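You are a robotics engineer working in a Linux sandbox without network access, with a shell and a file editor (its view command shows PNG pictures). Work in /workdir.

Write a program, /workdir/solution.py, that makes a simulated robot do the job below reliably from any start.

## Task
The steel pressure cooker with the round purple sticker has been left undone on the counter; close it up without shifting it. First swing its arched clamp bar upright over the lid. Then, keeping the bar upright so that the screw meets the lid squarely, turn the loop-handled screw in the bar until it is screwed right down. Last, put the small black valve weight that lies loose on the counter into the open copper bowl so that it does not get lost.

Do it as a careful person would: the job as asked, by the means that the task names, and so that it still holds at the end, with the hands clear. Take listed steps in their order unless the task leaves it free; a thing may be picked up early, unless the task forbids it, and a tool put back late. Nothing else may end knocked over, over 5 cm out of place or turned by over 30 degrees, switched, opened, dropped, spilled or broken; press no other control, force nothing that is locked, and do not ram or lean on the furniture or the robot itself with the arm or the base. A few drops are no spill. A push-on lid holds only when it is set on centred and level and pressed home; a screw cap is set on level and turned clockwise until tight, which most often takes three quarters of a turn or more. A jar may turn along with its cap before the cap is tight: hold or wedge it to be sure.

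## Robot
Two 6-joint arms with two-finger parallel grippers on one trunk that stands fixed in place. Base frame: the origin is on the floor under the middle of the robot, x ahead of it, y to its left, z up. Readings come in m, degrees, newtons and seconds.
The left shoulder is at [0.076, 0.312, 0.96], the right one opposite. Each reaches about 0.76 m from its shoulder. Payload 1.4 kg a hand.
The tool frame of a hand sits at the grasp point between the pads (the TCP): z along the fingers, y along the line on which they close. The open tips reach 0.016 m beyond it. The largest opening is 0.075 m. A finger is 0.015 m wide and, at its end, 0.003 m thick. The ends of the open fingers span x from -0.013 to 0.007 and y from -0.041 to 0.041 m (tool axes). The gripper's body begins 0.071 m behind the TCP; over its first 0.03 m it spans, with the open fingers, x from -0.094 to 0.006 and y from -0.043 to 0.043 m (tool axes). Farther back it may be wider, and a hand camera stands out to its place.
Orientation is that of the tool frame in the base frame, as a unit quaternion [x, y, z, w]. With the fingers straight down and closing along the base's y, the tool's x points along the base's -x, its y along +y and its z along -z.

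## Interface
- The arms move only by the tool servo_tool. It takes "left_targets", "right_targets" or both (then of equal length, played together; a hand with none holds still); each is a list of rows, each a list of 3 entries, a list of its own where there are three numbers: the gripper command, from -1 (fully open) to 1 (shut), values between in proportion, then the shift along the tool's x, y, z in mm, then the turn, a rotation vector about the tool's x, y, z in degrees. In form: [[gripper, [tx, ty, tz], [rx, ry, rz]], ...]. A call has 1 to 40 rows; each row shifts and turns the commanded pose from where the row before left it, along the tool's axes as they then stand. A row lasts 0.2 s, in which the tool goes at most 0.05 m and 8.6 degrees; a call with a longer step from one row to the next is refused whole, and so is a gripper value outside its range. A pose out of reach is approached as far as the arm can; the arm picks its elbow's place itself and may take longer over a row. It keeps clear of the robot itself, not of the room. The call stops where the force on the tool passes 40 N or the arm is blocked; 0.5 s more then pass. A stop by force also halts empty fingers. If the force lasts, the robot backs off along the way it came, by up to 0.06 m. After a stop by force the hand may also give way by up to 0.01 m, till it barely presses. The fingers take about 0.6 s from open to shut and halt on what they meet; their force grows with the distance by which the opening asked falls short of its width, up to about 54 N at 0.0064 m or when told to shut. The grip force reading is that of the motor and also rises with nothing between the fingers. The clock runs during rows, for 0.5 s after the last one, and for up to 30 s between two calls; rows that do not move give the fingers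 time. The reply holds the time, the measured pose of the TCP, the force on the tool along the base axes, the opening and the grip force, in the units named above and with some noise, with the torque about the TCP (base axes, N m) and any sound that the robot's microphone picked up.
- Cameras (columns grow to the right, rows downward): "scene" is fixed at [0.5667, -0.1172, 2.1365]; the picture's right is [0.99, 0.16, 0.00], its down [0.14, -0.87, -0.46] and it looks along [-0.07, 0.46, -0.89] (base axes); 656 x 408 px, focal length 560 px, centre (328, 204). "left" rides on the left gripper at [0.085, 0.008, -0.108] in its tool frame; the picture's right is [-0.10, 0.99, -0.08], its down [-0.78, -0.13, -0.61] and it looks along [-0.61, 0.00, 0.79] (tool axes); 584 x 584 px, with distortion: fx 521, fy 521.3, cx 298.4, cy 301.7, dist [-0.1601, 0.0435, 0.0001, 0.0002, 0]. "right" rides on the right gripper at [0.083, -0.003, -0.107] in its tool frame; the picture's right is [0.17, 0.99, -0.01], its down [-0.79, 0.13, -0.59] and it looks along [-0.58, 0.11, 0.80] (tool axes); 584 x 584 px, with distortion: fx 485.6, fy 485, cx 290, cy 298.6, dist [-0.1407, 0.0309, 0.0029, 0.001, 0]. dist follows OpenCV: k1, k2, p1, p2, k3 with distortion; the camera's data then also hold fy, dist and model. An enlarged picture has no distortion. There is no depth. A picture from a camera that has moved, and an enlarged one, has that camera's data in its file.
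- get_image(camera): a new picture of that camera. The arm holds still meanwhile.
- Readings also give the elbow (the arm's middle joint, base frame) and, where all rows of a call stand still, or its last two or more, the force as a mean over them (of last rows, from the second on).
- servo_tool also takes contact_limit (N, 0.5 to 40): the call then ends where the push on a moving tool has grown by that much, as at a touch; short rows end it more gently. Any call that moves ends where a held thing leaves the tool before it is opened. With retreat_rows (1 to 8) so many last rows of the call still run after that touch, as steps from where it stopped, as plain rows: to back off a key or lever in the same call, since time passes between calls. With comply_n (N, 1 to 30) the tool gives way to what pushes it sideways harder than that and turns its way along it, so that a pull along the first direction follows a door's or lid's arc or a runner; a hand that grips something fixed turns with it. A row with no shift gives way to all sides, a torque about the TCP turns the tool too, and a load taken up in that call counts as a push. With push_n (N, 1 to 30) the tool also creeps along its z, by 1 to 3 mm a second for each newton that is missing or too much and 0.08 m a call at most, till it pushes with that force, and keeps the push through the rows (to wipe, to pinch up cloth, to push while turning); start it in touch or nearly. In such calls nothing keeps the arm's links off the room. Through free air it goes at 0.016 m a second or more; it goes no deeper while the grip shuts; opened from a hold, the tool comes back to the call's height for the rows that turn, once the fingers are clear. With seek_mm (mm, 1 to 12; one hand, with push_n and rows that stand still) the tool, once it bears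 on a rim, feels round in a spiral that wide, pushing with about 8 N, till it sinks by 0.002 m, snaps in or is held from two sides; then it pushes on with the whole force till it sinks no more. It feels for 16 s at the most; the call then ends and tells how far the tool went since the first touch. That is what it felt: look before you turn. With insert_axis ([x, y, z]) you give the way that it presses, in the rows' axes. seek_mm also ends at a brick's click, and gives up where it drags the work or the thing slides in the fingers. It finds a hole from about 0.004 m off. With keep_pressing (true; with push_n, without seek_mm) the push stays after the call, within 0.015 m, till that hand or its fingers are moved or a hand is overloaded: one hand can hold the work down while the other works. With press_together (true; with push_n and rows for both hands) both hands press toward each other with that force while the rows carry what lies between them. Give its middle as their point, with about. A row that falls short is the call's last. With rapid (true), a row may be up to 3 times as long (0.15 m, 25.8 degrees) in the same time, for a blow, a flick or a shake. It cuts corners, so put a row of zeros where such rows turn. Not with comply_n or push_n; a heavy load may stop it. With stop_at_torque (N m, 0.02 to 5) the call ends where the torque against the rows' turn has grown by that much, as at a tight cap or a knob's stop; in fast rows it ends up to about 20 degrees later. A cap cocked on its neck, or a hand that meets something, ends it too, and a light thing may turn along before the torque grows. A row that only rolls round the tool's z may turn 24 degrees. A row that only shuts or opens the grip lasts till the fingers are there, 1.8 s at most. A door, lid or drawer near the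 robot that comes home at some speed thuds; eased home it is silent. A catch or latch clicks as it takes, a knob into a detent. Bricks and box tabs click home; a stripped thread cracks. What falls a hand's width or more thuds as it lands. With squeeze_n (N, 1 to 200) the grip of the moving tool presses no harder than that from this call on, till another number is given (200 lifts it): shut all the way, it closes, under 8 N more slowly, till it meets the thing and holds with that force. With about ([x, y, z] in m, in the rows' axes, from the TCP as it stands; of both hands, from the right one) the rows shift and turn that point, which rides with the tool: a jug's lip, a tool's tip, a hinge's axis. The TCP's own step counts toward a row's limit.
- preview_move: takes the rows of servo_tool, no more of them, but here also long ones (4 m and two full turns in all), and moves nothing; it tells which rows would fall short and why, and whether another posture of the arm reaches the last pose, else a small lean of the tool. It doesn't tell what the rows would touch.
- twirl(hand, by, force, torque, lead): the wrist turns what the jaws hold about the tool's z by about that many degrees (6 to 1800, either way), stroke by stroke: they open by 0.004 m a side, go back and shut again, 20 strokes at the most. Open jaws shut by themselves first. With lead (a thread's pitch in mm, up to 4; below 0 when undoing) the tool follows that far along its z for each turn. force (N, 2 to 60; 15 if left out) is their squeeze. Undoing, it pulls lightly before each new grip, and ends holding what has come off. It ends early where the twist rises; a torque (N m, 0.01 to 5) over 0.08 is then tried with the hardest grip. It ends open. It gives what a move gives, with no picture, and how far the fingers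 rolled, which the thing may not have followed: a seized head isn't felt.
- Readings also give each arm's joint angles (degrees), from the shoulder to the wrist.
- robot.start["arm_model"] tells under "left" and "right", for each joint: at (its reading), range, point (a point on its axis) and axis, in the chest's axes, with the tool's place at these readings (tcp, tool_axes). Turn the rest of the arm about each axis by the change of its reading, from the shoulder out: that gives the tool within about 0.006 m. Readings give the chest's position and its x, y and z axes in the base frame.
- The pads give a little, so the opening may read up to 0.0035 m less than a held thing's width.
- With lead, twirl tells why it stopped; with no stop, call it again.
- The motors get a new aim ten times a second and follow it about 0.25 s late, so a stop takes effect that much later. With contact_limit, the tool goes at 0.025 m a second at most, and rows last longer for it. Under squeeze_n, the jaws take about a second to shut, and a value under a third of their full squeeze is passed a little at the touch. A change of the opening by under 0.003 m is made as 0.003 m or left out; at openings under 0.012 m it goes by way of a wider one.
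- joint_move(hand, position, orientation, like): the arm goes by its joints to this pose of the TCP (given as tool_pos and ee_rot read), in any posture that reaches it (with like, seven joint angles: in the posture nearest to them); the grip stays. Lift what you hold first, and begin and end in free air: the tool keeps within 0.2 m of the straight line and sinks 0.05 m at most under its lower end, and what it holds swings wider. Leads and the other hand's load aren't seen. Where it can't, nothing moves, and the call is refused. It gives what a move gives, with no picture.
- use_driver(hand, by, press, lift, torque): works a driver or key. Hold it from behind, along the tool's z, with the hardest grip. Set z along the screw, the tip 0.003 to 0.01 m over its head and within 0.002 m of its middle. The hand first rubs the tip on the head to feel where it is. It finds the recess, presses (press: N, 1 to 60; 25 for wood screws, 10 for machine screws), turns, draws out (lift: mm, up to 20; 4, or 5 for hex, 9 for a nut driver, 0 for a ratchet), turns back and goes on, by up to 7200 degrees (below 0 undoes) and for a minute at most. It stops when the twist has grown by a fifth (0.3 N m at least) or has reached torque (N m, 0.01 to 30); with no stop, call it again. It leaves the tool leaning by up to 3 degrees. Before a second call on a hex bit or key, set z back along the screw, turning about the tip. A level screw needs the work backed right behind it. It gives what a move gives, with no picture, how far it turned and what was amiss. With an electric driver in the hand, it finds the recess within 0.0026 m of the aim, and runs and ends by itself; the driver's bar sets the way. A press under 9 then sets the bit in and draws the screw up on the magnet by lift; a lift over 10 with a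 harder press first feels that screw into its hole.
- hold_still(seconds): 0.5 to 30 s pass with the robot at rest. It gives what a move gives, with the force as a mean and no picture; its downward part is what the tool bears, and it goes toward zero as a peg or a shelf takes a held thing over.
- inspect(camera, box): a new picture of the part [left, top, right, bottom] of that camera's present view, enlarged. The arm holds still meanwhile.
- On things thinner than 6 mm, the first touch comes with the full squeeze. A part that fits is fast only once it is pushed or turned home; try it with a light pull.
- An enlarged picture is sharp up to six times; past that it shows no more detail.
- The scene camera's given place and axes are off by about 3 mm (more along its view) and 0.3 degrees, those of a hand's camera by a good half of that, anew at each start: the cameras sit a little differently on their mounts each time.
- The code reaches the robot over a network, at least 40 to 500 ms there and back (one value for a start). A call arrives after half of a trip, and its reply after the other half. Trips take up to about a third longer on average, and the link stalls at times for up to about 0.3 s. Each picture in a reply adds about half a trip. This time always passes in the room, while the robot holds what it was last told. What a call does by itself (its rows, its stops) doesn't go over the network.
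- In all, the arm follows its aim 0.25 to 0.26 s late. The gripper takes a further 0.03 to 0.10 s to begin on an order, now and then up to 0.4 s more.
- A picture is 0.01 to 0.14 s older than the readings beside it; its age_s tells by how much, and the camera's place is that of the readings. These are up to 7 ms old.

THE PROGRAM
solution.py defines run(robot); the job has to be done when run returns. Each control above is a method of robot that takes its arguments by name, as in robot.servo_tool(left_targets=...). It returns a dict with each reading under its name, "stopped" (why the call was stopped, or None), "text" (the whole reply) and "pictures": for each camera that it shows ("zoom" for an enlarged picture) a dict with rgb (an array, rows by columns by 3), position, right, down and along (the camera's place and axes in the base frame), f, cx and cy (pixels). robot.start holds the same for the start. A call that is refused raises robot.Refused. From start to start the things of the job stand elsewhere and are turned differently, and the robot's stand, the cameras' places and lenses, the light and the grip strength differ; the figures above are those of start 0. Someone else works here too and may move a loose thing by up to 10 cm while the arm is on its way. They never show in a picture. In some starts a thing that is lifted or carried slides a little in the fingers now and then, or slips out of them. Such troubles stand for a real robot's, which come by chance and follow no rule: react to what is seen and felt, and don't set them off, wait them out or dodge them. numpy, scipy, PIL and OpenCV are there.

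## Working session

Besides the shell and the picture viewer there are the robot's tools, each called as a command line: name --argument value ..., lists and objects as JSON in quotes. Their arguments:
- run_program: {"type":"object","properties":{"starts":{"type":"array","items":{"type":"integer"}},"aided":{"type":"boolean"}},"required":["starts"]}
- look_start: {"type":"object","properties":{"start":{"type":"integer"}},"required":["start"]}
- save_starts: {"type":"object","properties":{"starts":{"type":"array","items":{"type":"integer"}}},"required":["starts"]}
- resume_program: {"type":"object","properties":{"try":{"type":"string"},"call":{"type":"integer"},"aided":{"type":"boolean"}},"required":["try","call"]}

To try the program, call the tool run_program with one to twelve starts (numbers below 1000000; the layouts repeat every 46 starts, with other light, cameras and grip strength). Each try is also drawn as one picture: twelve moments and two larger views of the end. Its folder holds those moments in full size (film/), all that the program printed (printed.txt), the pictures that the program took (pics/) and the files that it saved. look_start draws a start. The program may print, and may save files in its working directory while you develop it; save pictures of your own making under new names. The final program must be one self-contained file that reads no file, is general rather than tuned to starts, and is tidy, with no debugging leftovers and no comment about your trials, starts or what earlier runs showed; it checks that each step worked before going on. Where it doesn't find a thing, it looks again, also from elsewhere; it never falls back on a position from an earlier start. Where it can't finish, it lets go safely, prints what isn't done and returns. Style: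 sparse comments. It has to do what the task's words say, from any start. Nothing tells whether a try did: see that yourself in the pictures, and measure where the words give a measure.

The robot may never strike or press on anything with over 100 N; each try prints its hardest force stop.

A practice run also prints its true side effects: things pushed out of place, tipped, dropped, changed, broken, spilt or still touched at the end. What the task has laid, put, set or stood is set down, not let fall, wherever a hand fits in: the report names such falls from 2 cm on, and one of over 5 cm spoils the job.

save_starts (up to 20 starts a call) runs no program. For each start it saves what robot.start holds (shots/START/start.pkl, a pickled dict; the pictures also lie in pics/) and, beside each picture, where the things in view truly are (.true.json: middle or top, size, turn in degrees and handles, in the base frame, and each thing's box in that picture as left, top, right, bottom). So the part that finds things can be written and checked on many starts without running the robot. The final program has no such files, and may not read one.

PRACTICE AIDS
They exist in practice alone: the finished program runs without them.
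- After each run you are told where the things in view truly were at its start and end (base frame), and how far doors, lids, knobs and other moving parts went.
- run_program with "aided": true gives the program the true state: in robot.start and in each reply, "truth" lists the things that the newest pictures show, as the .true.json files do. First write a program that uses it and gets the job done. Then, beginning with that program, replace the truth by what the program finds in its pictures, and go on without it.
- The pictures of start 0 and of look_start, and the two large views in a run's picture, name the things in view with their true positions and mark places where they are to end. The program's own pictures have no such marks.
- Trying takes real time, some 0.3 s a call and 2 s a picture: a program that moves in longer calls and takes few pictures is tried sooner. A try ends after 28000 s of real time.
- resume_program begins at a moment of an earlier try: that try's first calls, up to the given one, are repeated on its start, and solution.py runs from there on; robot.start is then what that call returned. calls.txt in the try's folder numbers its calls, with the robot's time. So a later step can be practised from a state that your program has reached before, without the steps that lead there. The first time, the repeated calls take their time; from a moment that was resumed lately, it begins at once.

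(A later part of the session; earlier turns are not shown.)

View /workdir/runs/028_start1007/film.png

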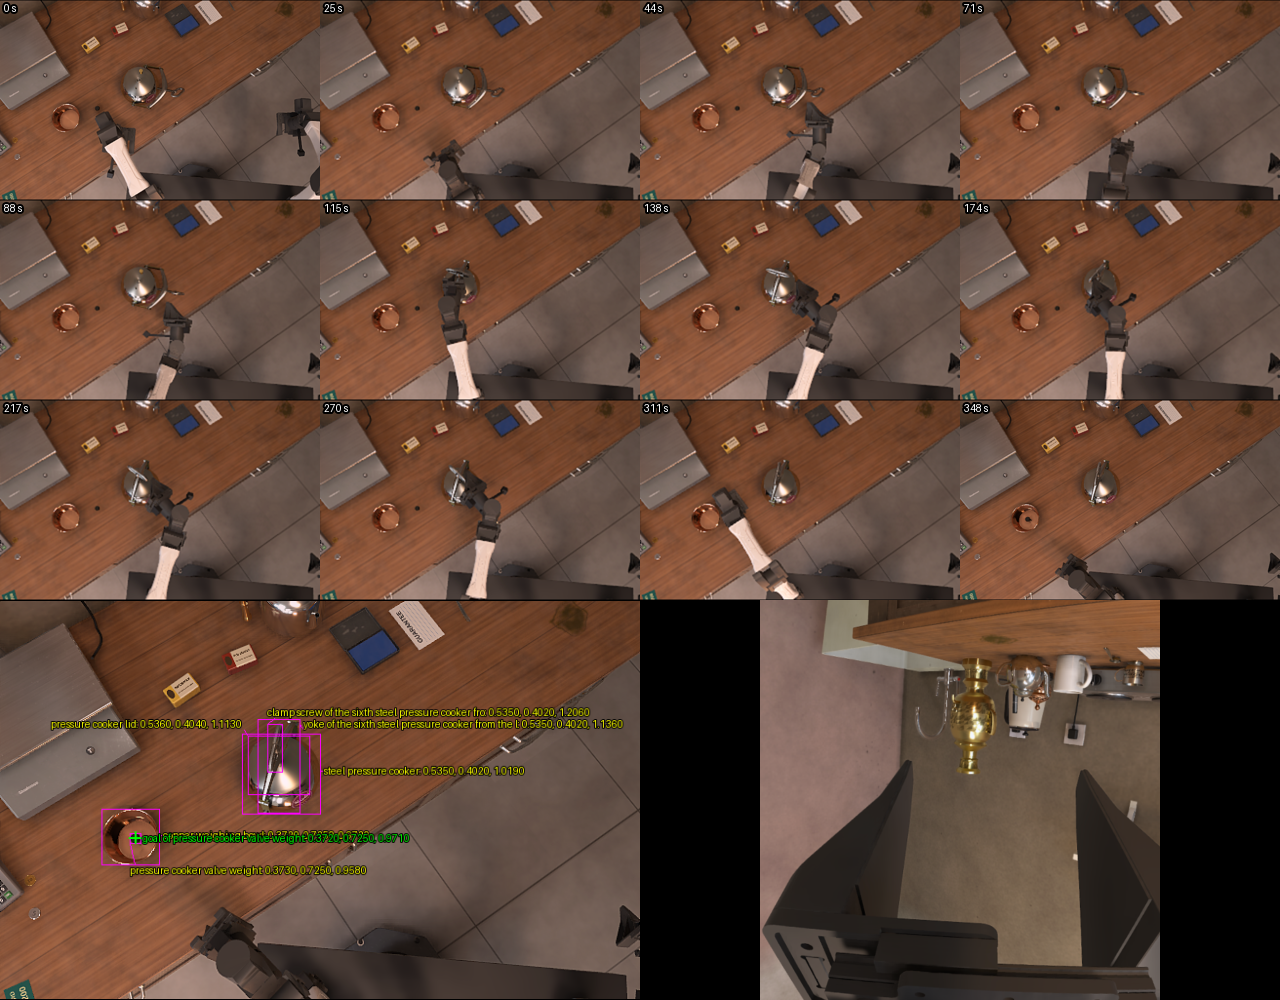

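run_program --starts '[1005,1012,1013,1014,1015,1016,1017,1018,1019,1020,1021,1022]'

```text
start 1005: the program ran to its end; ended at 393 s after 228 calls; force stops 0; side effects: pressure cooker valve weight was let fall 3 cm into its place; picture: runs/030_start1005/film.png
truly, at the start (base frame, m): yoke of the sixth steel pressure cooker from the l middle [0.587, -0.105, 0.991], turned to 70.0 degrees (shut 0.0, open 70.0); clamp screw of the sixth steel pressure cooker fro middle [0.541, -0.047, 1.018], turned to 1023.1 degrees (shut 0.0, open 1080.0); pressure cooker valve weight middle [0.634, 0.025, 0.881], turned -43.0 degrees; copper weighing bowl middle [0.788, 0.129, 0.896], turned 145.0 degrees; steel pressure cooker middle [0.638, -0.169, 0.94], turned -142.0 degrees; clamp spindle of the sixth steel pressure cooker f middle [0.571, -0.085, 1.0], slid to 0.0137 (shut 0.0, open 0.016); pressure cooker lid middle [0.638, -0.169, 1.026], turned -142.0 degrees; gift card middle [0.62, 0.522, 0.872], turned -16.0 degrees; coin middle [0.779, 0.374, 0.873], turned -96.0 degrees; right stock cupboard door middle [0.476, -0.399, 0.496], turned to 0.0 degrees (shut 0.0, open 108.0); coin middle [0.818, 0.375, 0.873], turned -96.0 degrees; ink pad middle [0.794, -0.524, 0.88], turned -96.0 degrees; top left unit drawer middle [0.762, 0.517, 0.755], slid to 0.0 (shut 0.0, open 0.458)
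truly, at the end (base frame, m): yoke of the sixth steel pressure cooker from the l middle [0.636, -0.168, 1.048], turned to 0.0 degrees (shut 0.0, open 70.0); clamp screw of the sixth steel pressure cooker fro middle [0.636, -0.168, 1.113], turned to 0.0 degrees (shut 0.0, open 1080.0); pressure cooker valve weight middle [0.816, 0.144, 0.883], turned 90.0 degrees; copper weighing bowl middle [0.788, 0.129, 0.896], turned 145.0 degrees; clamp spindle of the sixth steel pressure cooker f middle [0.636, -0.168, 1.062], slid to -0.0 (shut 0.0, open 0.016); pressure cooker lid middle [0.636, -0.168, 1.026], turned -141.0 degrees
truly, parts that move: yoke of the sixth steel pressure cooker from the l turns from 0 (shut) to 70 (open) degrees: 70 at the start, -0 to 70 on the way, 0 at the end; clamp screw of the sixth steel pressure cooker fro turns from 0 (shut) to 1080 (open) degrees: 1023.1 at the start, -0 to 1023.1 on the way, 0 at the end; clamp spindle of the sixth steel pressure cooker f slides from 0 (shut) to 16 (open) mm: 13.7 at the start, -0 to 13.7 on the way, -0 at the end; right stock cupboard door turns from 0 (shut) to 108 (open) degrees: 0 at the start, 0 to 0 on the way, 0 at the end; top left unit drawer slides from 0 (shut) to 458 (open) mm: 0 at the start, 0 to 0 on the way, 0 at the end; shop scale tare button slides from 0 (shut) to 2 (open) mm: -0 at the start, -0 to -0 on the way, -0 at the end; counter kettle bail turns from 0 (shut) to 70 (open) degrees: 0 at the start, 0 to 0 on the way, 0 at the end; left stock cupboard door turns from 0 (shut) to 108 (open) degrees: 0 at the start, 0 to 0 on the way, 0 at the end
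Done: the cooker is closed and the valve weight is in the bowl.

start 1012: the program ran to its end; ended at 385 s after 248 calls; force stops 0; side effects: none; picture: runs/030_start1012/film.png
truly, at the start (base frame, m): yoke of the sixth steel pressure cooker from the l middle [0.619, 0.235, 1.083], turned to 70.0 degrees (shut 0.0, open 70.0); clamp screw of the sixth steel pressure cooker fro middle [0.546, 0.201, 1.112], turned to 1023.1 degrees (shut 0.0, open 1080.0); pressure cooker valve weight middle [0.519, 0.372, 0.962], turned 104.0 degrees; copper weighing bowl middle [0.612, 0.61, 0.978], turned -168.0 degrees; gift card middle [0.127, 0.785, 0.952], turned 29.0 degrees; coin middle [0.365, 0.795, 0.953], turned 129.0 degrees; coin middle [0.395, 0.826, 0.953], turned -51.0 degrees; card reader enter key middle [0.357, 0.855, 0.978], slid to -0.0 (shut 0.0, open 0.002); card reader cancel key middle [0.331, 0.878, 0.978], slid to -0.0 (shut 0.0, open 0.002); clamp spindle of the sixth steel pressure cooker f middle [0.593, 0.223, 1.093], slid to 0.015 (shut 0.0, open 0.017); card reader five key middle [0.367, 0.892, 0.984], slid to -0.0 (shut 0.0, open 0.002)
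truly, at the end (base frame, m): yoke of the sixth steel pressure cooker from the l middle [0.701, 0.273, 1.145], turned to 0.0 degrees (shut 0.0, open 70.0); clamp screw of the sixth steel pressure cooker fro middle [0.7, 0.273, 1.216], turned to -0.0 degrees (shut 0.0, open 1080.0); pressure cooker valve weight middle [0.628, 0.619, 0.964], turned 124.0 degrees; copper weighing bowl middle [0.612, 0.61, 0.978], turned -168.0 degrees
truly, parts that move: yoke of the sixth steel pressure cooker from the l turns from 0 (shut) to 70 (open) degrees: 70 at the start, -0 to 70 on the way, 0 at the end; clamp screw of the sixth steel pressure cooker fro turns from 0 (shut) to 1080 (open) degrees: 1023.1 at the start, -0 to 1023.1 on the way, -0 at the end; card reader enter key slides from 0 (shut) to 2 (open) mm: -0 at the start, -0 to -0 on the way, -0 at the end; card reader cancel key slides from 0 (shut) to 2 (open) mm: -0 at the start, -0 to -0 on the way, -0 at the end; clamp spindle of the sixth steel pressure cooker f slides from 0 (shut) to 17 (open) mm: 15 at the start, 0 to 15 on the way, -0 at the end; card reader five key slides from 0 (shut) to 2 (open) mm: -0 at the start, -0 to -0 on the way, -0 at the end; shop scale tare button slides from 0 (shut) to 2 (open) mm: -0 at the start, -0 to -0 on the way, -0 at the end; counter kettle bail turns from 0 (shut) to 70 (open) degrees: 0 at the start, 0 to 0 on the way, 0 at the end
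Trouble: stopped in row 9 (left hand): the held thing left the tool; the commanded pose is now the measured one
Done: the cooker is closed and the valve weight is in the bowl.

start 1013: the program ran to its end; ended at 342 s after 222 calls; force stops 0; side effects: none; picture: runs/030_start1013/film.png
truly, at the start (base frame, m): yoke of the sixth steel pressure cooker from the l middle [0.536, 0.337, 1.003], turned to 70.0 degrees (shut 0.0, open 70.0); clamp screw of the sixth steel pressure cooker fro middle [0.521, 0.264, 1.03], turned to 1023.1 degrees (shut 0.0, open 1080.0); pressure cooker valve weight middle [0.389, 0.52, 0.892], turned -156.0 degrees; copper weighing bowl middle [0.459, 0.779, 0.907], turned -63.0 degrees; clamp spindle of the sixth steel pressure cooker f middle [0.53, 0.311, 1.013], slid to 0.0138 (shut 0.0, open 0.016); steel pressure cooker middle [0.552, 0.418, 0.951], turned -12.0 degrees; pressure cooker lid middle [0.552, 0.418, 1.039], turned -12.0 degrees; left stock cupboard door middle [0.315, 0.496, 0.504], turned to 0.0 degrees (shut 0.0, open 108.0)
truly, at the end (base frame, m): yoke of the sixth steel pressure cooker from the l middle [0.548, 0.418, 1.061], turned to 0.0 degrees (shut 0.0, open 70.0); clamp screw of the sixth steel pressure cooker fro middle [0.548, 0.418, 1.126], turned to -0.0 degrees (shut 0.0, open 1080.0); pressure cooker valve weight middle [0.467, 0.79, 0.894], turned -143.0 degrees; copper weighing bowl middle [0.459, 0.779, 0.907], turned -63.0 degrees; clamp spindle of the sixth steel pressure cooker f middle [0.548, 0.418, 1.075], slid to -0.0 (shut 0.0, open 0.016); pressure cooker lid middle [0.548, 0.418, 1.039], turned -14.0 degrees; steel pressure cooker middle [0.548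, 0.418, 0.951], turned -14.0 degrees
truly, parts that move: yoke of the sixth steel pressure cooker from the l turns from 0 (shut) to 70 (open) degrees: 70 at the start, -0 to 70 on the way, 0 at the end; clamp screw of the sixth steel pressure cooker fro turns from 0 (shut) to 1080 (open) degrees: 1023.1 at the start, -0 to 1023.1 on the way, -0 at the end; clamp spindle of the sixth steel pressure cooker f slides from 0 (shut) to 16 (open) mm: 13.8 at the start, 0 to 13.8 on the way, -0 at the end; left stock cupboard door turns from 0 (shut) to 108 (open) degrees: 0 at the start, 0 to 0 on the way, 0 at the end; counter kettle bail turns from 0 (shut) to 70 (open) degrees: 0 at the start, 0 to 0 on the way, 0 at the end; shop scale tare button slides from 0 (shut) to 2 (open) mm: -0 at the start, -0 to -0 on the way, -0 at the end; card reader enter key slides from 0 (shut) to 2 (open) mm: -0 at the start, -0 to -0 on the way, -0 at the end; card reader five key slides from 0 (shut) to 2 (open) mm: -0 at the start, -0 to -0 on the way, -0 at the end
Done: the cooker is closed and the valve weight is in the bowl.

start 1014: the program ran to its end; ended at 2136 s after 1646 calls; force stops 0; side effects: none; picture: runs/030_start1014/film.png
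truly, at the start (base frame, m): yoke of the sixth steel pressure cooker from the l middle [0.618, -0.019, 0.979], turned to 70.0 degrees (shut 0.0, open 70.0); clamp screw of the sixth steel pressure cooker fro middle [0.556, -0.058, 1.006], turned to 1023.1 degrees (shut 0.0, open 1080.0); pressure cooker valve weight middle [0.741, 0.152, 0.87], turned -169.0 degrees; copper weighing bowl middle [0.802, 0.301, 0.885], turned 130.0 degrees; clamp spindle of the sixth steel pressure cooker f middle [0.596, -0.033, 0.989], slid to 0.0137 (shut 0.0, open 0.016); steel pressure cooker middle [0.688, 0.024, 0.928], turned -58.0 degrees; pressure cooker lid middle [0.688, 0.024, 1.014], turned -58.0 degrees; left stock cupboard door middle [0.533, 0.212, 0.486], turned to 0.0 degrees (shut 0.0, open 108.0); gift card middle [0.531, 0.711, 0.861], turned -4.0 degrees; coin middle [0.717, 0.599, 0.862], turned -84.0 degrees; right stock cupboard door middle [0.576, -0.217, 0.486], turned to 0.0 degrees (shut 0.0, open 108.0)
truly, at the end (base frame, m): yoke of the sixth steel pressure cooker from the l middle [0.686, 0.024, 1.036], turned to 0.0 degrees (shut 0.0, open 70.0); clamp screw of the sixth steel pressure cooker fro middle [0.686, 0.024, 1.104], turned to 245.3 degrees (shut 0.0, open 1080.0); pressure cooker valve weight middle [0.741, 0.152, 0.87], turned -169.0 degrees; copper weighing bowl middle [0.802, 0.301, 0.885], turned 130.0 degrees
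truly, parts that move: yoke of the sixth steel pressure cooker from the l turns from 0 (shut) to 70 (open) degrees: 70 at the start, -0 to 70 on the way, 0 at the end; clamp screw of the sixth steel pressure cooker fro turns from 0 (shut) to 1080 (open) degrees: 1023.1 at the start, 244.8 to 1023.1 on the way, 245.3 at the end; clamp spindle of the sixth steel pressure cooker f slides from 0 (shut) to 16 (open) mm: 13.7 at the start, 3.3 to 13.7 on the way, 3.3 at the end; left stock cupboard door turns from 0 (shut) to 108 (open) degrees: 0 at the start, 0 to 0 on the way, 0 at the end; right stock cupboard door turns from 0 (shut) to 108 (open) degrees: 0 at the start, 0 to 0 on the way, 0 at the end; shop scale tare button slides from 0 (shut) to 2 (open) mm: -0 at the start, -0 to -0 on the way, -0 at the end
Trouble: the screw does not go down
Trouble: the screw does not go down
Trouble: the screw does not go down
Trouble: the screw does not go down
Trouble: the screw does not go down
Trouble: the screw does not go down
Trouble: the screw does not go down
Not done: the cooker is not closed, and the valve weight is not in the bowl.

start 1015: the program ran to its end; ended at 368 s after 254 calls; force stops 0; side effects: none; picture: runs/030_start1015/film.png
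truly, at the start (base frame, m): yoke of the sixth steel pressure cooker from the l middle [0.592, -0.192, 0.948], turned to 70.0 degrees (shut 0.0, open 70.0); clamp screw of the sixth steel pressure cooker fro middle [0.543, -0.242, 0.973], turned to 1023.1 degrees (shut 0.0, open 1080.0); pressure cooker valve weight middle [0.665, 0.125, 0.843], turned -146.0 degrees; copper weighing bowl middle [0.779, 0.165, 0.857], turned -172.0 degrees; clamp spindle of the sixth steel pressure cooker f middle [0.575, -0.21, 0.957], slid to 0.0131 (shut 0.0, open 0.015); steel pressure cooker middle [0.648, -0.137, 0.899], turned -45.0 degrees; pressure cooker lid middle [0.648, -0.137, 0.981], turned -45.0 degrees; gift card middle [0.615, 0.536, 0.834], turned -16.0 degrees; coin middle [0.768, 0.396, 0.835], turned -96.0 degrees; ink pad middle [0.785, -0.463, 0.841], turned -96.0 degrees; right stock cupboard door middle [0.481, -0.344, 0.475], turned to 0.0 degrees (shut 0.0, open 108.0)
truly, at the end (base frame, m): yoke of the sixth steel pressure cooker from the l middle [0.647, -0.138, 1.002], turned to 0.0 degrees (shut 0.0, open 70.0); clamp screw of the sixth steel pressure cooker fro middle [0.647, -0.138, 1.064], turned to -0.0 degrees (shut 0.0, open 1080.0); pressure cooker valve weight middle [0.774, 0.186, 0.844], turned 156.0 degrees; copper weighing bowl middle [0.777, 0.166, 0.857], turned -174.0 degrees; clamp spindle of the sixth steel pressure cooker f middle [0.647, -0.138, 1.016], slid to -0.0 (shut 0.0, open 0.015); pressure cooker lid middle [0.647, -0.138, 0.981], turned -43.0 degrees
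truly, parts that move: yoke of the sixth steel pressure cooker from the l turns from 0 (shut) to 70 (open) degrees: 70 at the start, -0 to 70 on the way, 0 at the end; clamp screw of the sixth steel pressure cooker fro turns from 0 (shut) to 1080 (open) degrees: 1023.1 at the start, -0 to 1023.1 on the way, -0 at the end; clamp spindle of the sixth steel pressure cooker f slides from 0 (shut) to 15 (open) mm: 13.1 at the start, 0 to 13.1 on the way, -0 at the end; right stock cupboard door turns from 0 (shut) to 108 (open) degrees: 0 at the start, 0 to 0 on the way, 0 at the end; counter kettle bail turns from 0 (shut) to 70 (open) degrees: -0 at the start, -0 to -0 on the way, -0 at the end; shop scale tare button slides from 0 (shut) to 2 (open) mm: -0 at the start, -0 to -0 on the way, -0 at the end; card reader cancel key slides from 0 (shut) to 2 (open) mm: -0 at the start, -0 to -0 on the way, -0 at the end
Trouble: the weight is not where it was
Done: the cooker is closed and the valve weight is in the bowl.

start 1016: the program ran to its end; ended at 345 s after 230 calls; force stops 0; side effects: none; picture: runs/030_start1016/film.png
truly, at the start (base frame, m): yoke of the sixth steel pressure cooker from the l middle [0.559, -0.075, 1.056], turned to 70.0 degrees (shut 0.0, open 70.0); clamp screw of the sixth steel pressure cooker fro middle [0.503, -0.019, 1.084], turned to 1023.1 degrees (shut 0.0, open 1080.0); pressure cooker valve weight middle [0.553, 0.037, 0.938], turned 75.0 degrees; copper weighing bowl middle [0.749, 0.194, 0.954], turned -3.0 degrees; steel pressure cooker middle [0.621, -0.136, 1.001], turned -135.0 degrees; clamp spindle of the sixth steel pressure cooker f middle [0.539, -0.055, 1.066], slid to 0.0146 (shut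 0.0, open 0.017); pressure cooker lid middle [0.621, -0.136, 1.093], turned -135.0 degrees; right stock cupboard door middle [0.472, -0.4, 0.527], turned to 0.0 degrees (shut 0.0, open 108.0); coin middle [0.696, 0.458, 0.93], turned -89.0 degrees
truly, at the end (base frame, m): yoke of the sixth steel pressure cooker from the l middle [0.62, -0.136, 1.117], turned to 0.0 degrees (shut 0.0, open 70.0); clamp screw of the sixth steel pressure cooker fro middle [0.62, -0.136, 1.186], turned to 0.0 degrees (shut 0.0, open 1080.0); pressure cooker valve weight middle [0.76, 0.208, 0.941], turned 95.0 degrees; copper weighing bowl middle [0.746, 0.197, 0.954], turned -7.0 degrees; clamp spindle of the sixth steel pressure cooker f middle [0.62, -0.136, 1.132], slid to -0.0 (shut 0.0, open 0.017); pressure cooker lid middle [0.618, -0.136, 1.093], turned -133.0 degrees; steel pressure cooker middle [0.62, -0.136, 1.001], turned -133.0 degrees
truly, parts that move: yoke of the sixth steel pressure cooker from the l turns from 0 (shut) to 70 (open) degrees: 70 at the start, -0 to 70 on the way, 0 at the end; clamp screw of the sixth steel pressure cooker fro turns from 0 (shut) to 1080 (open) degrees: 1023.1 at the start, -0 to 1036.5 on the way, 0 at the end; clamp spindle of the sixth steel pressure cooker f slides from 0 (shut) to 17 (open) mm: 14.6 at the start, 0 to 14.8 on the way, -0 at the end; right stock cupboard door turns from 0 (shut) to 108 (open) degrees: 0 at the start, 0 to 0 on the way, 0 at the end; shop scale tare button slides from 0 (shut) to 2 (open) mm: -0 at the start, -0 to -0 on the way, -0 at the end; counter kettle bail turns from 0 (shut) to 70 (open) degrees: -0 at the start, -0 to -0 on the way, -0 at the end; left stock cupboard door turns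 from 0 (shut) to 108 (open) degrees: 0 at the start, 0 to 0 on the way, 0 at the end; card reader enter key slides from 0 (shut) to 2 (open) mm: -0 at the start, -0 to -0 on the way, -0 at the end
Done: the cooker is closed and the valve weight is in the bowl.

start 1017: the program ran to its end; ended at 415 s after 256 calls; force stops 0; side effects: none; picture: runs/030_start1017/film.png
truly, at the start (base frame, m): yoke of the sixth steel pressure cooker from the l middle [0.517, -0.103, 0.936], turned to 70.0 degrees (shut 0.0, open 70.0); clamp screw of the sixth steel pressure cooker fro middle [0.449, -0.085, 0.961], turned to 1023.1 degrees (shut 0.0, open 1080.0); pressure cooker valve weight middle [0.675, -0.04, 0.831], turned 11.0 degrees; copper weighing bowl middle [0.621, 0.11, 0.845], turned -34.0 degrees; clamp spindle of the sixth steel pressure cooker f middle [0.493, -0.097, 0.945], slid to 0.0131 (shut 0.0, open 0.015); steel pressure cooker middle [0.593, -0.123, 0.887], turned -105.0 degrees; pressure cooker lid middle [0.593, -0.123, 0.969], turned -105.0 degrees; coin middle [0.68, 0.429, 0.823], turned -88.0 degrees; card reader cancel key middle [0.664, 0.499, 0.845], slid to -0.0 (shut 0.0, open 0.002); card reader five key middle [0.696, 0.489, 0.85], slid to -0.0 (shut 0.0, open 0.002); top left unit drawer middle [0.608, 0.556, 0.711], slid to 0.0 (shut 0.0, open 0.437); ink pad middle [0.776, -0.424, 0.829], turned -88.0 degrees; card reader middle [0.733, 0.496, 0.847], turned -80.0 degrees; right stock cupboard door middle [0.459, -0.347, 0.463], turned to 0.0 degrees (shut 0.0, open 108.0); guarantee card middle [0.753, -0.549, 0.823], turned 2.0 degrees; shop scale tare button middle [0.833, 0.195, 0.881], slid to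 -0.0 (shut 0.0, open 0.002)
truly, at the end (base frame, m): yoke of the sixth steel pressure cooker from the l middle [0.595, -0.122, 0.99], turned to 0.0 degrees (shut 0.0, open 70.0); clamp screw of the sixth steel pressure cooker fro middle [0.595, -0.122, 1.052], turned to -0.0 degrees (shut 0.0, open 1080.0); pressure cooker valve weight middle [0.63, 0.118, 0.833], turned 24.0 degrees; copper weighing bowl middle [0.616, 0.112, 0.845], turned -33.0 degrees; clamp spindle of the sixth steel pressure cooker f middle [0.595, -0.122, 1.004], slid to -0.0 (shut 0.0, open 0.015); pressure cooker lid middle [0.596, -0.122, 0.969], turned -107.0 degrees
truly, parts that move: yoke of the sixth steel pressure cooker from the l turns from 0 (shut) to 70 (open) degrees: 70 at the start, -0 to 70 on the way, 0 at the end; clamp screw of the sixth steel pressure cooker fro turns from 0 (shut) to 1080 (open) degrees: 1023.1 at the start, -0 to 1023.1 on the way, -0 at the end; clamp spindle of the sixth steel pressure cooker f slides from 0 (shut) to 15 (open) mm: 13.1 at the start, -0 to 13.1 on the way, -0 at the end; card reader cancel key slides from 0 (shut) to 2 (open) mm: -0 at the start, -0 to -0 on the way, -0 at the end; card reader five key slides from 0 (shut) to 2 (open) mm: -0 at the start, -0 to -0 on the way, -0 at the end; top left unit drawer slides from 0 (shut) to 437 (open) mm: 0 at the start, 0 to 0 on the way, 0 at the end; right stock cupboard door turns from 0 (shut) to 108 (open) degrees: 0 at the start, 0 to 0 on the way, 0 at the end; shop scale tare button slides from 0 (shut) to 2 (open) mm: -0 at the start, -0 to -0 on the way, -0 at the end
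Done: the cooker is closed and the valve weight is in the bowl.

start 1018: the program ran to its end; ended at 396 s after 246 calls; force stops 0; side effects: none; picture: runs/030_start1018/film.png
truly, at the start (base frame, m): yoke of the sixth steel pressure cooker from the l middle [0.488, -0.095, 0.981], turned to 70.0 degrees (shut 0.0, open 70.0); clamp screw of the sixth steel pressure cooker fro middle [0.442, -0.152, 1.008], turned to 1023.1 degrees (shut 0.0, open 1080.0); pressure cooker valve weight middle [0.408, 0.079, 0.871], turned 79.0 degrees; copper weighing bowl middle [0.705, 0.115, 0.886], turned -93.0 degrees; clamp spindle of the sixth steel pressure cooker f middle [0.471, -0.115, 0.99], slid to 0.0137 (shut 0.0, open 0.016); coin middle [0.561, 0.53, 0.863], turned -86.0 degrees; steel pressure cooker middle [0.538, -0.031, 0.93], turned -38.0 degrees; coin middle [0.599, 0.537, 0.863], turned -86.0 degrees; ink pad middle [0.732, -0.35, 0.87], turned -86.0 degrees; pressure cooker lid middle [0.538, -0.031, 1.016], turned -38.0 degrees; guarantee card middle [0.712, -0.481, 0.863], turned 4.0 degrees; shop scale tare button middle [0.768, 0.299, 0.924], slid to -0.0 (shut 0.0, open 0.002); right stock cupboard door middle [0.398, -0.282, 0.488], turned to 0.0 degrees (shut 0.0, open 108.0); left stock cupboard door middle [0.367, 0.148, 0.488], turned to 0.0 degrees (shut 0.0, open 108.0)
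truly, at the end (base frame, m): yoke of the sixth steel pressure cooker from the l middle [0.539, -0.034, 1.038], turned to 0.0 degrees (shut 0.0, open 70.0); clamp screw of the sixth steel pressure cooker fro middle [0.538, -0.034, 1.102], turned to 0.0 degrees (shut 0.0, open 1080.0); pressure cooker valve weight middle [0.714, 0.113, 0.873], turned 100.0 degrees; copper weighing bowl middle [0.702, 0.115, 0.886], turned -89.0 degrees; clamp spindle of the sixth steel pressure cooker f middle [0.539, -0.034, 1.052], slid to -0.0 (shut 0.0, open 0.016); pressure cooker lid middle [0.538, -0.034, 1.016], turned -34.0 degrees; steel pressure cooker middle [0.539, -0.034, 0.93], turned -34.0 degrees
truly, parts that move: yoke of the sixth steel pressure cooker from the l turns from 0 (shut) to 70 (open) degrees: 70 at the start, -0 to 70 on the way, 0 at the end; clamp screw of the sixth steel pressure cooker fro turns from 0 (shut) to 1080 (open) degrees: 1023.1 at the start, -0 to 1036.4 on the way, 0 at the end; clamp spindle of the sixth steel pressure cooker f slides from 0 (shut) to 16 (open) mm: 13.7 at the start, 0 to 13.8 on the way, -0 at the end; shop scale tare button slides from 0 (shut) to 2 (open) mm: -0 at the start, -0 to -0 on the way, -0 at the end; right stock cupboard door turns from 0 (shut) to 108 (open) degrees: 0 at the start, 0 to 0 on the way, 0 at the end; left stock cupboard door turns from 0 (shut) to 108 (open) degrees: 0 at the start, 0 to 0 on the way, 0 at the end; counter kettle bail turns from 0 (shut) to 70 (open) degrees: 0 at the start, 0 to 0 on the way, 0 at the end
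Done: the cooker is closed and the valve weight is in the bowl.

start 1019: the program ran to its end; ended at 378 s after 244 calls; force stops 0; side effects: pressure cooker valve weight was let fall 3 cm into its place; picture: runs/030_start1019/film.png
truly, at the start (base frame, m): yoke of the sixth steel pressure cooker from the l middle [0.612, -0.011, 0.98], turned to 70.0 degrees (shut 0.0, open 70.0); clamp screw of the sixth steel pressure cooker fro middle [0.538, -0.011, 1.007], turned to 1023.1 degrees (shut 0.0, open 1080.0); pressure cooker valve weight middle [0.589, 0.103, 0.871], turned 103.0 degrees; copper weighing bowl middle [0.814, 0.272, 0.885], turned 112.0 degrees; clamp spindle of the sixth steel pressure cooker f middle [0.586, -0.011, 0.989], slid to 0.0136 (shut 0.0, open 0.016); steel pressure cooker middle [0.693, -0.012, 0.929], turned -90.0 degrees; pressure cooker lid middle [0.693, -0.012, 1.015], turned -90.0 degrees; right stock cupboard door middle [0.564, -0.262, 0.488], turned to 0.0 degrees (shut 0.0, open 108.0); left stock cupboard door middle [0.54, 0.168, 0.488], turned to 0.0 degrees (shut 0.0, open 108.0)
truly, at the end (base frame, m): yoke of the sixth steel pressure cooker from the l middle [0.698, -0.011, 1.037], turned to 0.0 degrees (shut 0.0, open 70.0); clamp screw of the sixth steel pressure cooker fro middle [0.698, -0.011, 1.101], turned to 0.0 degrees (shut 0.0, open 1080.0); pressure cooker valve weight middle [0.788, 0.264, 0.873], turned 128.0 degrees; copper weighing bowl middle [0.81, 0.269, 0.885], turned 107.0 degrees
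truly, parts that move: yoke of the sixth steel pressure cooker from the l turns from 0 (shut) to 70 (open) degrees: 70 at the start, -0 to 70 on the way, 0 at the end; clamp screw of the sixth steel pressure cooker fro turns from 0 (shut) to 1080 (open) degrees: 1023.1 at the start, -0 to 1023.9 on the way, 0 at the end; clamp spindle of the sixth steel pressure cooker f slides from 0 (shut) to 16 (open) mm: 13.6 at the start, 0 to 13.6 on the way, -0 at the end; right stock cupboard door turns from 0 (shut) to 108 (open) degrees: 0 at the start, 0 to 0 on the way, 0 at the end; left stock cupboard door turns from 0 (shut) to 108 (open) degrees: 0 at the start, 0 to 0 on the way, 0 at the end; shop scale tare button slides from 0 (shut) to 2 (open) mm: -0 at the start, -0 to -0 on the way, -0 at the end
Trouble: the weight is not where it was
Done: the cooker is closed and the valve weight is in the bowl.

start 1020: the program ran to its end; ended at 418 s after 238 calls; force stops 0; side effects: none; picture: runs/030_start1020/film.png
truly, at the start (base frame, m): yoke of the sixth steel pressure cooker from the l middle [0.459, -0.072, 0.95], turned to 70.0 degrees (shut 0.0, open 70.0); clamp screw of the sixth steel pressure cooker fro middle [0.39, -0.084, 0.975], turned to 1023.1 degrees (shut 0.0, open 1080.0); pressure cooker valve weight middle [0.442, 0.116, 0.845], turned -146.0 degrees; copper weighing bowl middle [0.722, 0.067, 0.859], turned 161.0 degrees; clamp spindle of the sixth steel pressure cooker f middle [0.434, -0.076, 0.959], slid to 0.0131 (shut 0.0, open 0.015); coin middle [0.588, 0.49, 0.837], turned 94.0 degrees; steel pressure cooker middle [0.536, -0.058, 0.901], turned -80.0 degrees; pressure cooker lid middle [0.536,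 -0.058, 0.983], turned -80.0 degrees; coin middle [0.624, 0.497, 0.837], turned -86.0 degrees; card reader enter key middle [0.612, 0.536, 0.859], slid to -0.0 (shut 0.0, open 0.002); ink pad middle [0.742, -0.354, 0.844], turned -86.0 degrees; guarantee card middle [0.722, -0.479, 0.837], turned 4.0 degrees; shop scale tare button middle [0.783, 0.267, 0.895], slid to -0.0 (shut 0.0, open 0.002); card reader middle [0.676, 0.565, 0.861], turned -78.0 degrees; right stock cupboard door middle [0.423, -0.285, 0.478], turned to 0.0 degrees (shut 0.0, open 108.0); left stock cupboard door middle [0.397, 0.127, 0.478], turned to 0.0 degrees (shut 0.0, open 108.0)
truly, at the end (base frame, m): yoke of the sixth steel pressure cooker from the l middle [0.536, -0.058, 1.004], turned to 0.0 degrees (shut 0.0, open 70.0); clamp screw of the sixth steel pressure cooker fro middle [0.536, -0.058, 1.066], turned to 0.0 degrees (shut 0.0, open 1080.0); pressure cooker valve weight middle [0.735, 0.073, 0.846], turned -101.0 degrees; copper weighing bowl middle [0.72, 0.069, 0.859], turned 157.0 degrees; clamp spindle of the sixth steel pressure cooker f middle [0.536, -0.058, 1.018], slid to -0.0 (shut 0.0, open 0.015); pressure cooker lid middle [0.537, -0.058, 0.983], turned -80.0 degrees; steel pressure cooker middle [0.536, -0.058, 0.901], turned -80.0 degrees
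truly, parts that move: yoke of the sixth steel pressure cooker from the l turns from 0 (shut) to 70 (open) degrees: 70 at the start, -0 to 70 on the way, 0 at the end; clamp screw of the sixth steel pressure cooker fro turns from 0 (shut) to 1080 (open) degrees: 1023.1 at the start, -0 to 1023.1 on the way, 0 at the end; clamp spindle of the sixth steel pressure cooker f slides from 0 (shut) to 15 (open) mm: 13.1 at the start, -0 to 13.1 on the way, -0 at the end; card reader enter key slides from 0 (shut) to 2 (open) mm: -0 at the start, -0 to -0 on the way, -0 at the end; shop scale tare button slides from 0 (shut) to 2 (open) mm: -0 at the start, -0 to -0 on the way, -0 at the end; right stock cupboard door turns from 0 (shut) to 108 (open) degrees: 0 at the start, 0 to 0 on the way, 0 at the end; left stock cupboard door turns from 0 (shut) to 108 (open) degrees: 0 at the start, 0 to 0 on the way, 0 at the end; counter kettle bail turns from 0 (shut) to 70 (open) degrees: 0 at the start, 0 to 0 on the way, 0 at the end
Done: the cooker is closed and the valve weight is in the bowl.

start 1021: the program ran to its end; ended at 316 s after 238 calls; force stops 0; side effects: none; picture: runs/030_start1021/film.png
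truly, at the start (base frame, m): yoke of the sixth steel pressure cooker from the l middle [0.464, 0.336, 1.052], turned to 70.0 degrees (shut 0.0, open 70.0); clamp screw of the sixth steel pressure cooker fro middle [0.413, 0.276, 1.081], turned to 1023.1 degrees (shut 0.0, open 1080.0); pressure cooker valve weight middle [0.332, 0.531, 0.934], turned 168.0 degrees; copper weighing bowl middle [0.406, 0.758, 0.95], turned -81.0 degrees; clamp spindle of the sixth steel pressure cooker f middle [0.446, 0.315, 1.062], slid to 0.0147 (shut 0.0, open 0.017); steel pressure cooker middle [0.522, 0.403, 0.997], turned -41.0 degrees; pressure cooker lid middle [0.522, 0.403, 1.09], turned -41.0 degrees
truly, at the end (base frame, m): yoke of the sixth steel pressure cooker from the l middle [0.52, 0.401, 1.114], turned to 0.0 degrees (shut 0.0, open 70.0); clamp screw of the sixth steel pressure cooker fro middle [0.52, 0.401, 1.183], turned to -0.0 degrees (shut 0.0, open 1080.0); pressure cooker valve weight middle [0.405, 0.755, 0.936], turned 172.0 degrees; copper weighing bowl middle [0.405, 0.759, 0.95], turned -81.0 degrees; clamp spindle of the sixth steel pressure cooker f middle [0.52, 0.401, 1.129], slid to -0.0 (shut 0.0, open 0.017); pressure cooker lid middle [0.521, 0.402, 1.09], turned -40.0 degrees; steel pressure cooker middle [0.52, 0.401, 0.997], turned -40.0 degrees
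truly, parts that move: yoke of the sixth steel pressure cooker from the l turns from 0 (shut) to 70 (open) degrees: 70 at the start, -0 to 70 on the way, 0 at the end; clamp screw of the sixth steel pressure cooker fro turns from 0 (shut) to 1080 (open) degrees: 1023.1 at the start, -0 to 1023.1 on the way, -0 at the end; clamp spindle of the sixth steel pressure cooker f slides from 0 (shut) to 17 (open) mm: 14.7 at the start, 0 to 14.7 on the way, -0 at the end; shop scale tare button slides from 0 (shut) to 2 (open) mm: -0 at the start, -0 to -0 on the way, -0 at the end; left stock cupboard door turns from 0 (shut) to 108 (open) degrees: 0 at the start, 0 to 0 on the way, 0 at the end; top left unit drawer slides from 0 (shut) to 492 (open) mm: 0 at the start, 0 to 0 on the way, 0 at the end
Trouble: the weight is not where it was
Done: the cooker is closed and the valve weight is in the bowl.

start 1022: the program ran to its end; ended at 458 s after 270 calls; force stops 0; side effects: none; picture: runs/030_start1022/film.png
truly, at the start (base frame, m): yoke of the sixth steel pressure cooker from the l middle [0.594, 0.056, 1.062], turned to 70.0 degrees (shut 0.0, open 70.0); clamp screw of the sixth steel pressure cooker fro middle [0.527, 0.097, 1.091], turned to 1023.1 degrees (shut 0.0, open 1080.0); pressure cooker valve weight middle [0.533, 0.21, 0.945], turned 15.0 degrees; copper weighing bowl middle [0.744, 0.327, 0.961], turned 30.0 degrees; right stock cupboard door middle [0.556, -0.25, 0.533], turned to 0.0 degrees (shut 0.0, open 108.0); clamp spindle of the sixth steel pressure cooker f middle [0.57, 0.071, 1.073], slid to 0.0147 (shut 0.0, open 0.017); left stock cupboard door middle [0.5, 0.209, 0.533], turned to 0.0 degrees (shut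 0.0, open 108.0); steel pressure cooker middle [0.669, 0.011, 1.008], turned -121.0 degrees
truly, at the end (base frame, m): yoke of the sixth steel pressure cooker from the l middle [0.668, 0.013, 1.124], turned to 0.0 degrees (shut 0.0, open 70.0); clamp screw of the sixth steel pressure cooker fro middle [0.668, 0.013, 1.193], turned to 0.0 degrees (shut 0.0, open 1080.0); pressure cooker valve weight middle [0.755, 0.332, 0.947], turned 19.0 degrees; copper weighing bowl middle [0.743, 0.328, 0.961], turned 29.0 degrees
truly, parts that move: yoke of the sixth steel pressure cooker from the l turns from 0 (shut) to 70 (open) degrees: 70 at the start, -0 to 70 on the way, 0 at the end; clamp screw of the sixth steel pressure cooker fro turns from 0 (shut) to 1080 (open) degrees: 1023.1 at the start, 0 to 1080 on the way, 0 at the end; right stock cupboard door turns from 0 (shut) to 108 (open) degrees: 0 at the start, 0 to 0 on the way, 0 at the end; clamp spindle of the sixth steel pressure cooker f slides from 0 (shut) to 17 (open) mm: 14.7 at the start, 0 to 15.5 on the way, -0 at the end; left stock cupboard door turns from 0 (shut) to 108 (open) degrees: 0 at the start, 0 to 0 on the way, 0 at the end; counter kettle bail turns from 0 (shut) to 70 (open) degrees: 0 at the start, 0 to 0 on the way, 0 at the end; shop scale tare button slides from 0 (shut) to 2 (open) mm: -0 at the start, -0 to -0 on the way, -0 at the end; card reader enter key slides from 0 (shut) to 2 (open) mm: -0 at the start, -0 to -0 on the way, -0 at the end
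Trouble: stopped in row 5 (right hand): the held thing left the tool; the commanded pose is now the measured one
Done: the cooker is closed and the valve weight is in the bowl.
```

```bash
cd /workdir; cp -r dev/src tmp/src_030; sed -n 130,215p runs/030_start1014/calls.txt | awk '{printf "%s:%s ",$1,substr($4,1,3)}'; echo; ls runs/030_start1014/pics | grep png | sort -n | sed -n 30,90p | tr '\n' ' '; ls runs/030_start1014/pics | wc -l
```

```text
130:ser 131:ser 132:ins 133:get 134:ser 135:ser 136:ser 137:ser 138:ser 139:ser 140:ser 141:ser 142:ser 143:ins 144:get 145:ser 146:ser 147:ser 148:ser 149:ser 150:ins 151:get 152:ser 153:ser 154:ser 155:ser 156:ser 157:ser 158:ser 159:ser 160:ser 161:ins 162:get 163:ser 164:ser 165:ser 166:ser 167:ser 168:ins 169:get 170:ser 171:ser 172:ser 173:ser 174:ser 175:ser 176:ser 177:ser 178:ser 179:ins 180:get 181:ser 182:ser 183:ser 184:ser 185:ser 186:ins 187:get 188:ser 189:ser 190:ser 191:ser 192:ser 193:ser 194:ser 195:ser 196:ser 197:ins 198:get 199:ser 200:ser 201:ser 202:ser 203:ser 204:ins 205:get 206:ser 207:ser 208:ser 209:ser 210:ser 211:ser 212:ser 213:ser 214:ser 215:ins 
102_zoom.png 103_left.png 112_zoom.png 113_left.png 124_zoom.png 125_left.png 132_zoom.png 133_left.png 145_zoom.png 146_left.png 157_zoom.png 158_left.png 169_zoom.png 170_left.png 177_zoom.png 178_left.png 189_zoom.png 190_left.png 197_zoom.png 198_left.png 208_zoom.png 209_left.png 216_zoom.png 217_left.png 228_zoom.png 229_left.png 236_zoom.png 237_left.png 247_zoom.png 248_left.png 255_zoom.png 256_left.png 267_zoom.png 268_left.png 274_zoom.png 275_left.png 286_zoom.png 287_left.png 298_zoom.png 299_left.png 309_zoom.png 310_left.png 317_scene.png 318_zoom.png 319_scene.png 320_zoom.png 323_zoom.png 324_left.png 327_zoom.png 328_left.png 339_zoom.png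 340_left.png 346_zoom.png 347_left.png 358_zoom.png 359_left.png 365_zoom.png 366_left.png 377_zoom.png 378_left.png 384_zoom.png 790
```

View /workdir/runs/030_start1014/film.png

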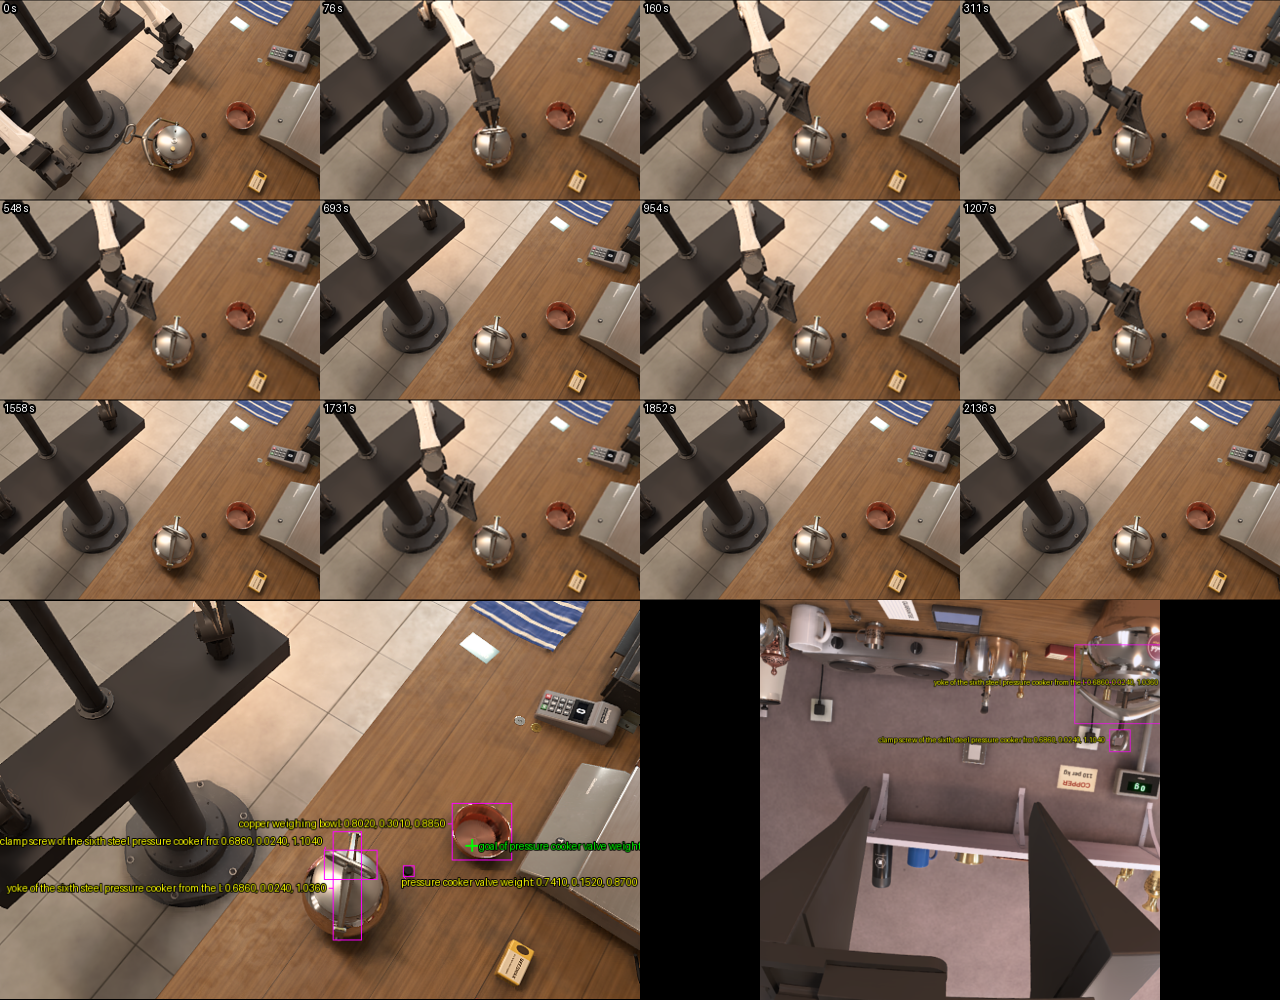

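```bash
cd /workdir; python3 - <<'E'
from PIL import Image, ImageDraw
import numpy as np
P='runs/030_start1014/pics/'
def g(n,k):
    im=Image.open(P+f'{n:03d}_{k}.png').convert('RGB').resize((330,330)); ImageDraw.Draw(im).text((4,4),f'{n}',fill='yellow'); return np.array(im)
rows=[]
for ns in ((102,112,124,132,145,157),(169,177,189,197,208,346)):
    rows+=[np.hstack([g(n,'zoom') for n in ns]),np.hstack([g(n+1,'left') for n in ns])]
Image.fromarray(np.vstack(rows)).save('tmp/a.png')
E
```

```text
(no output)
```

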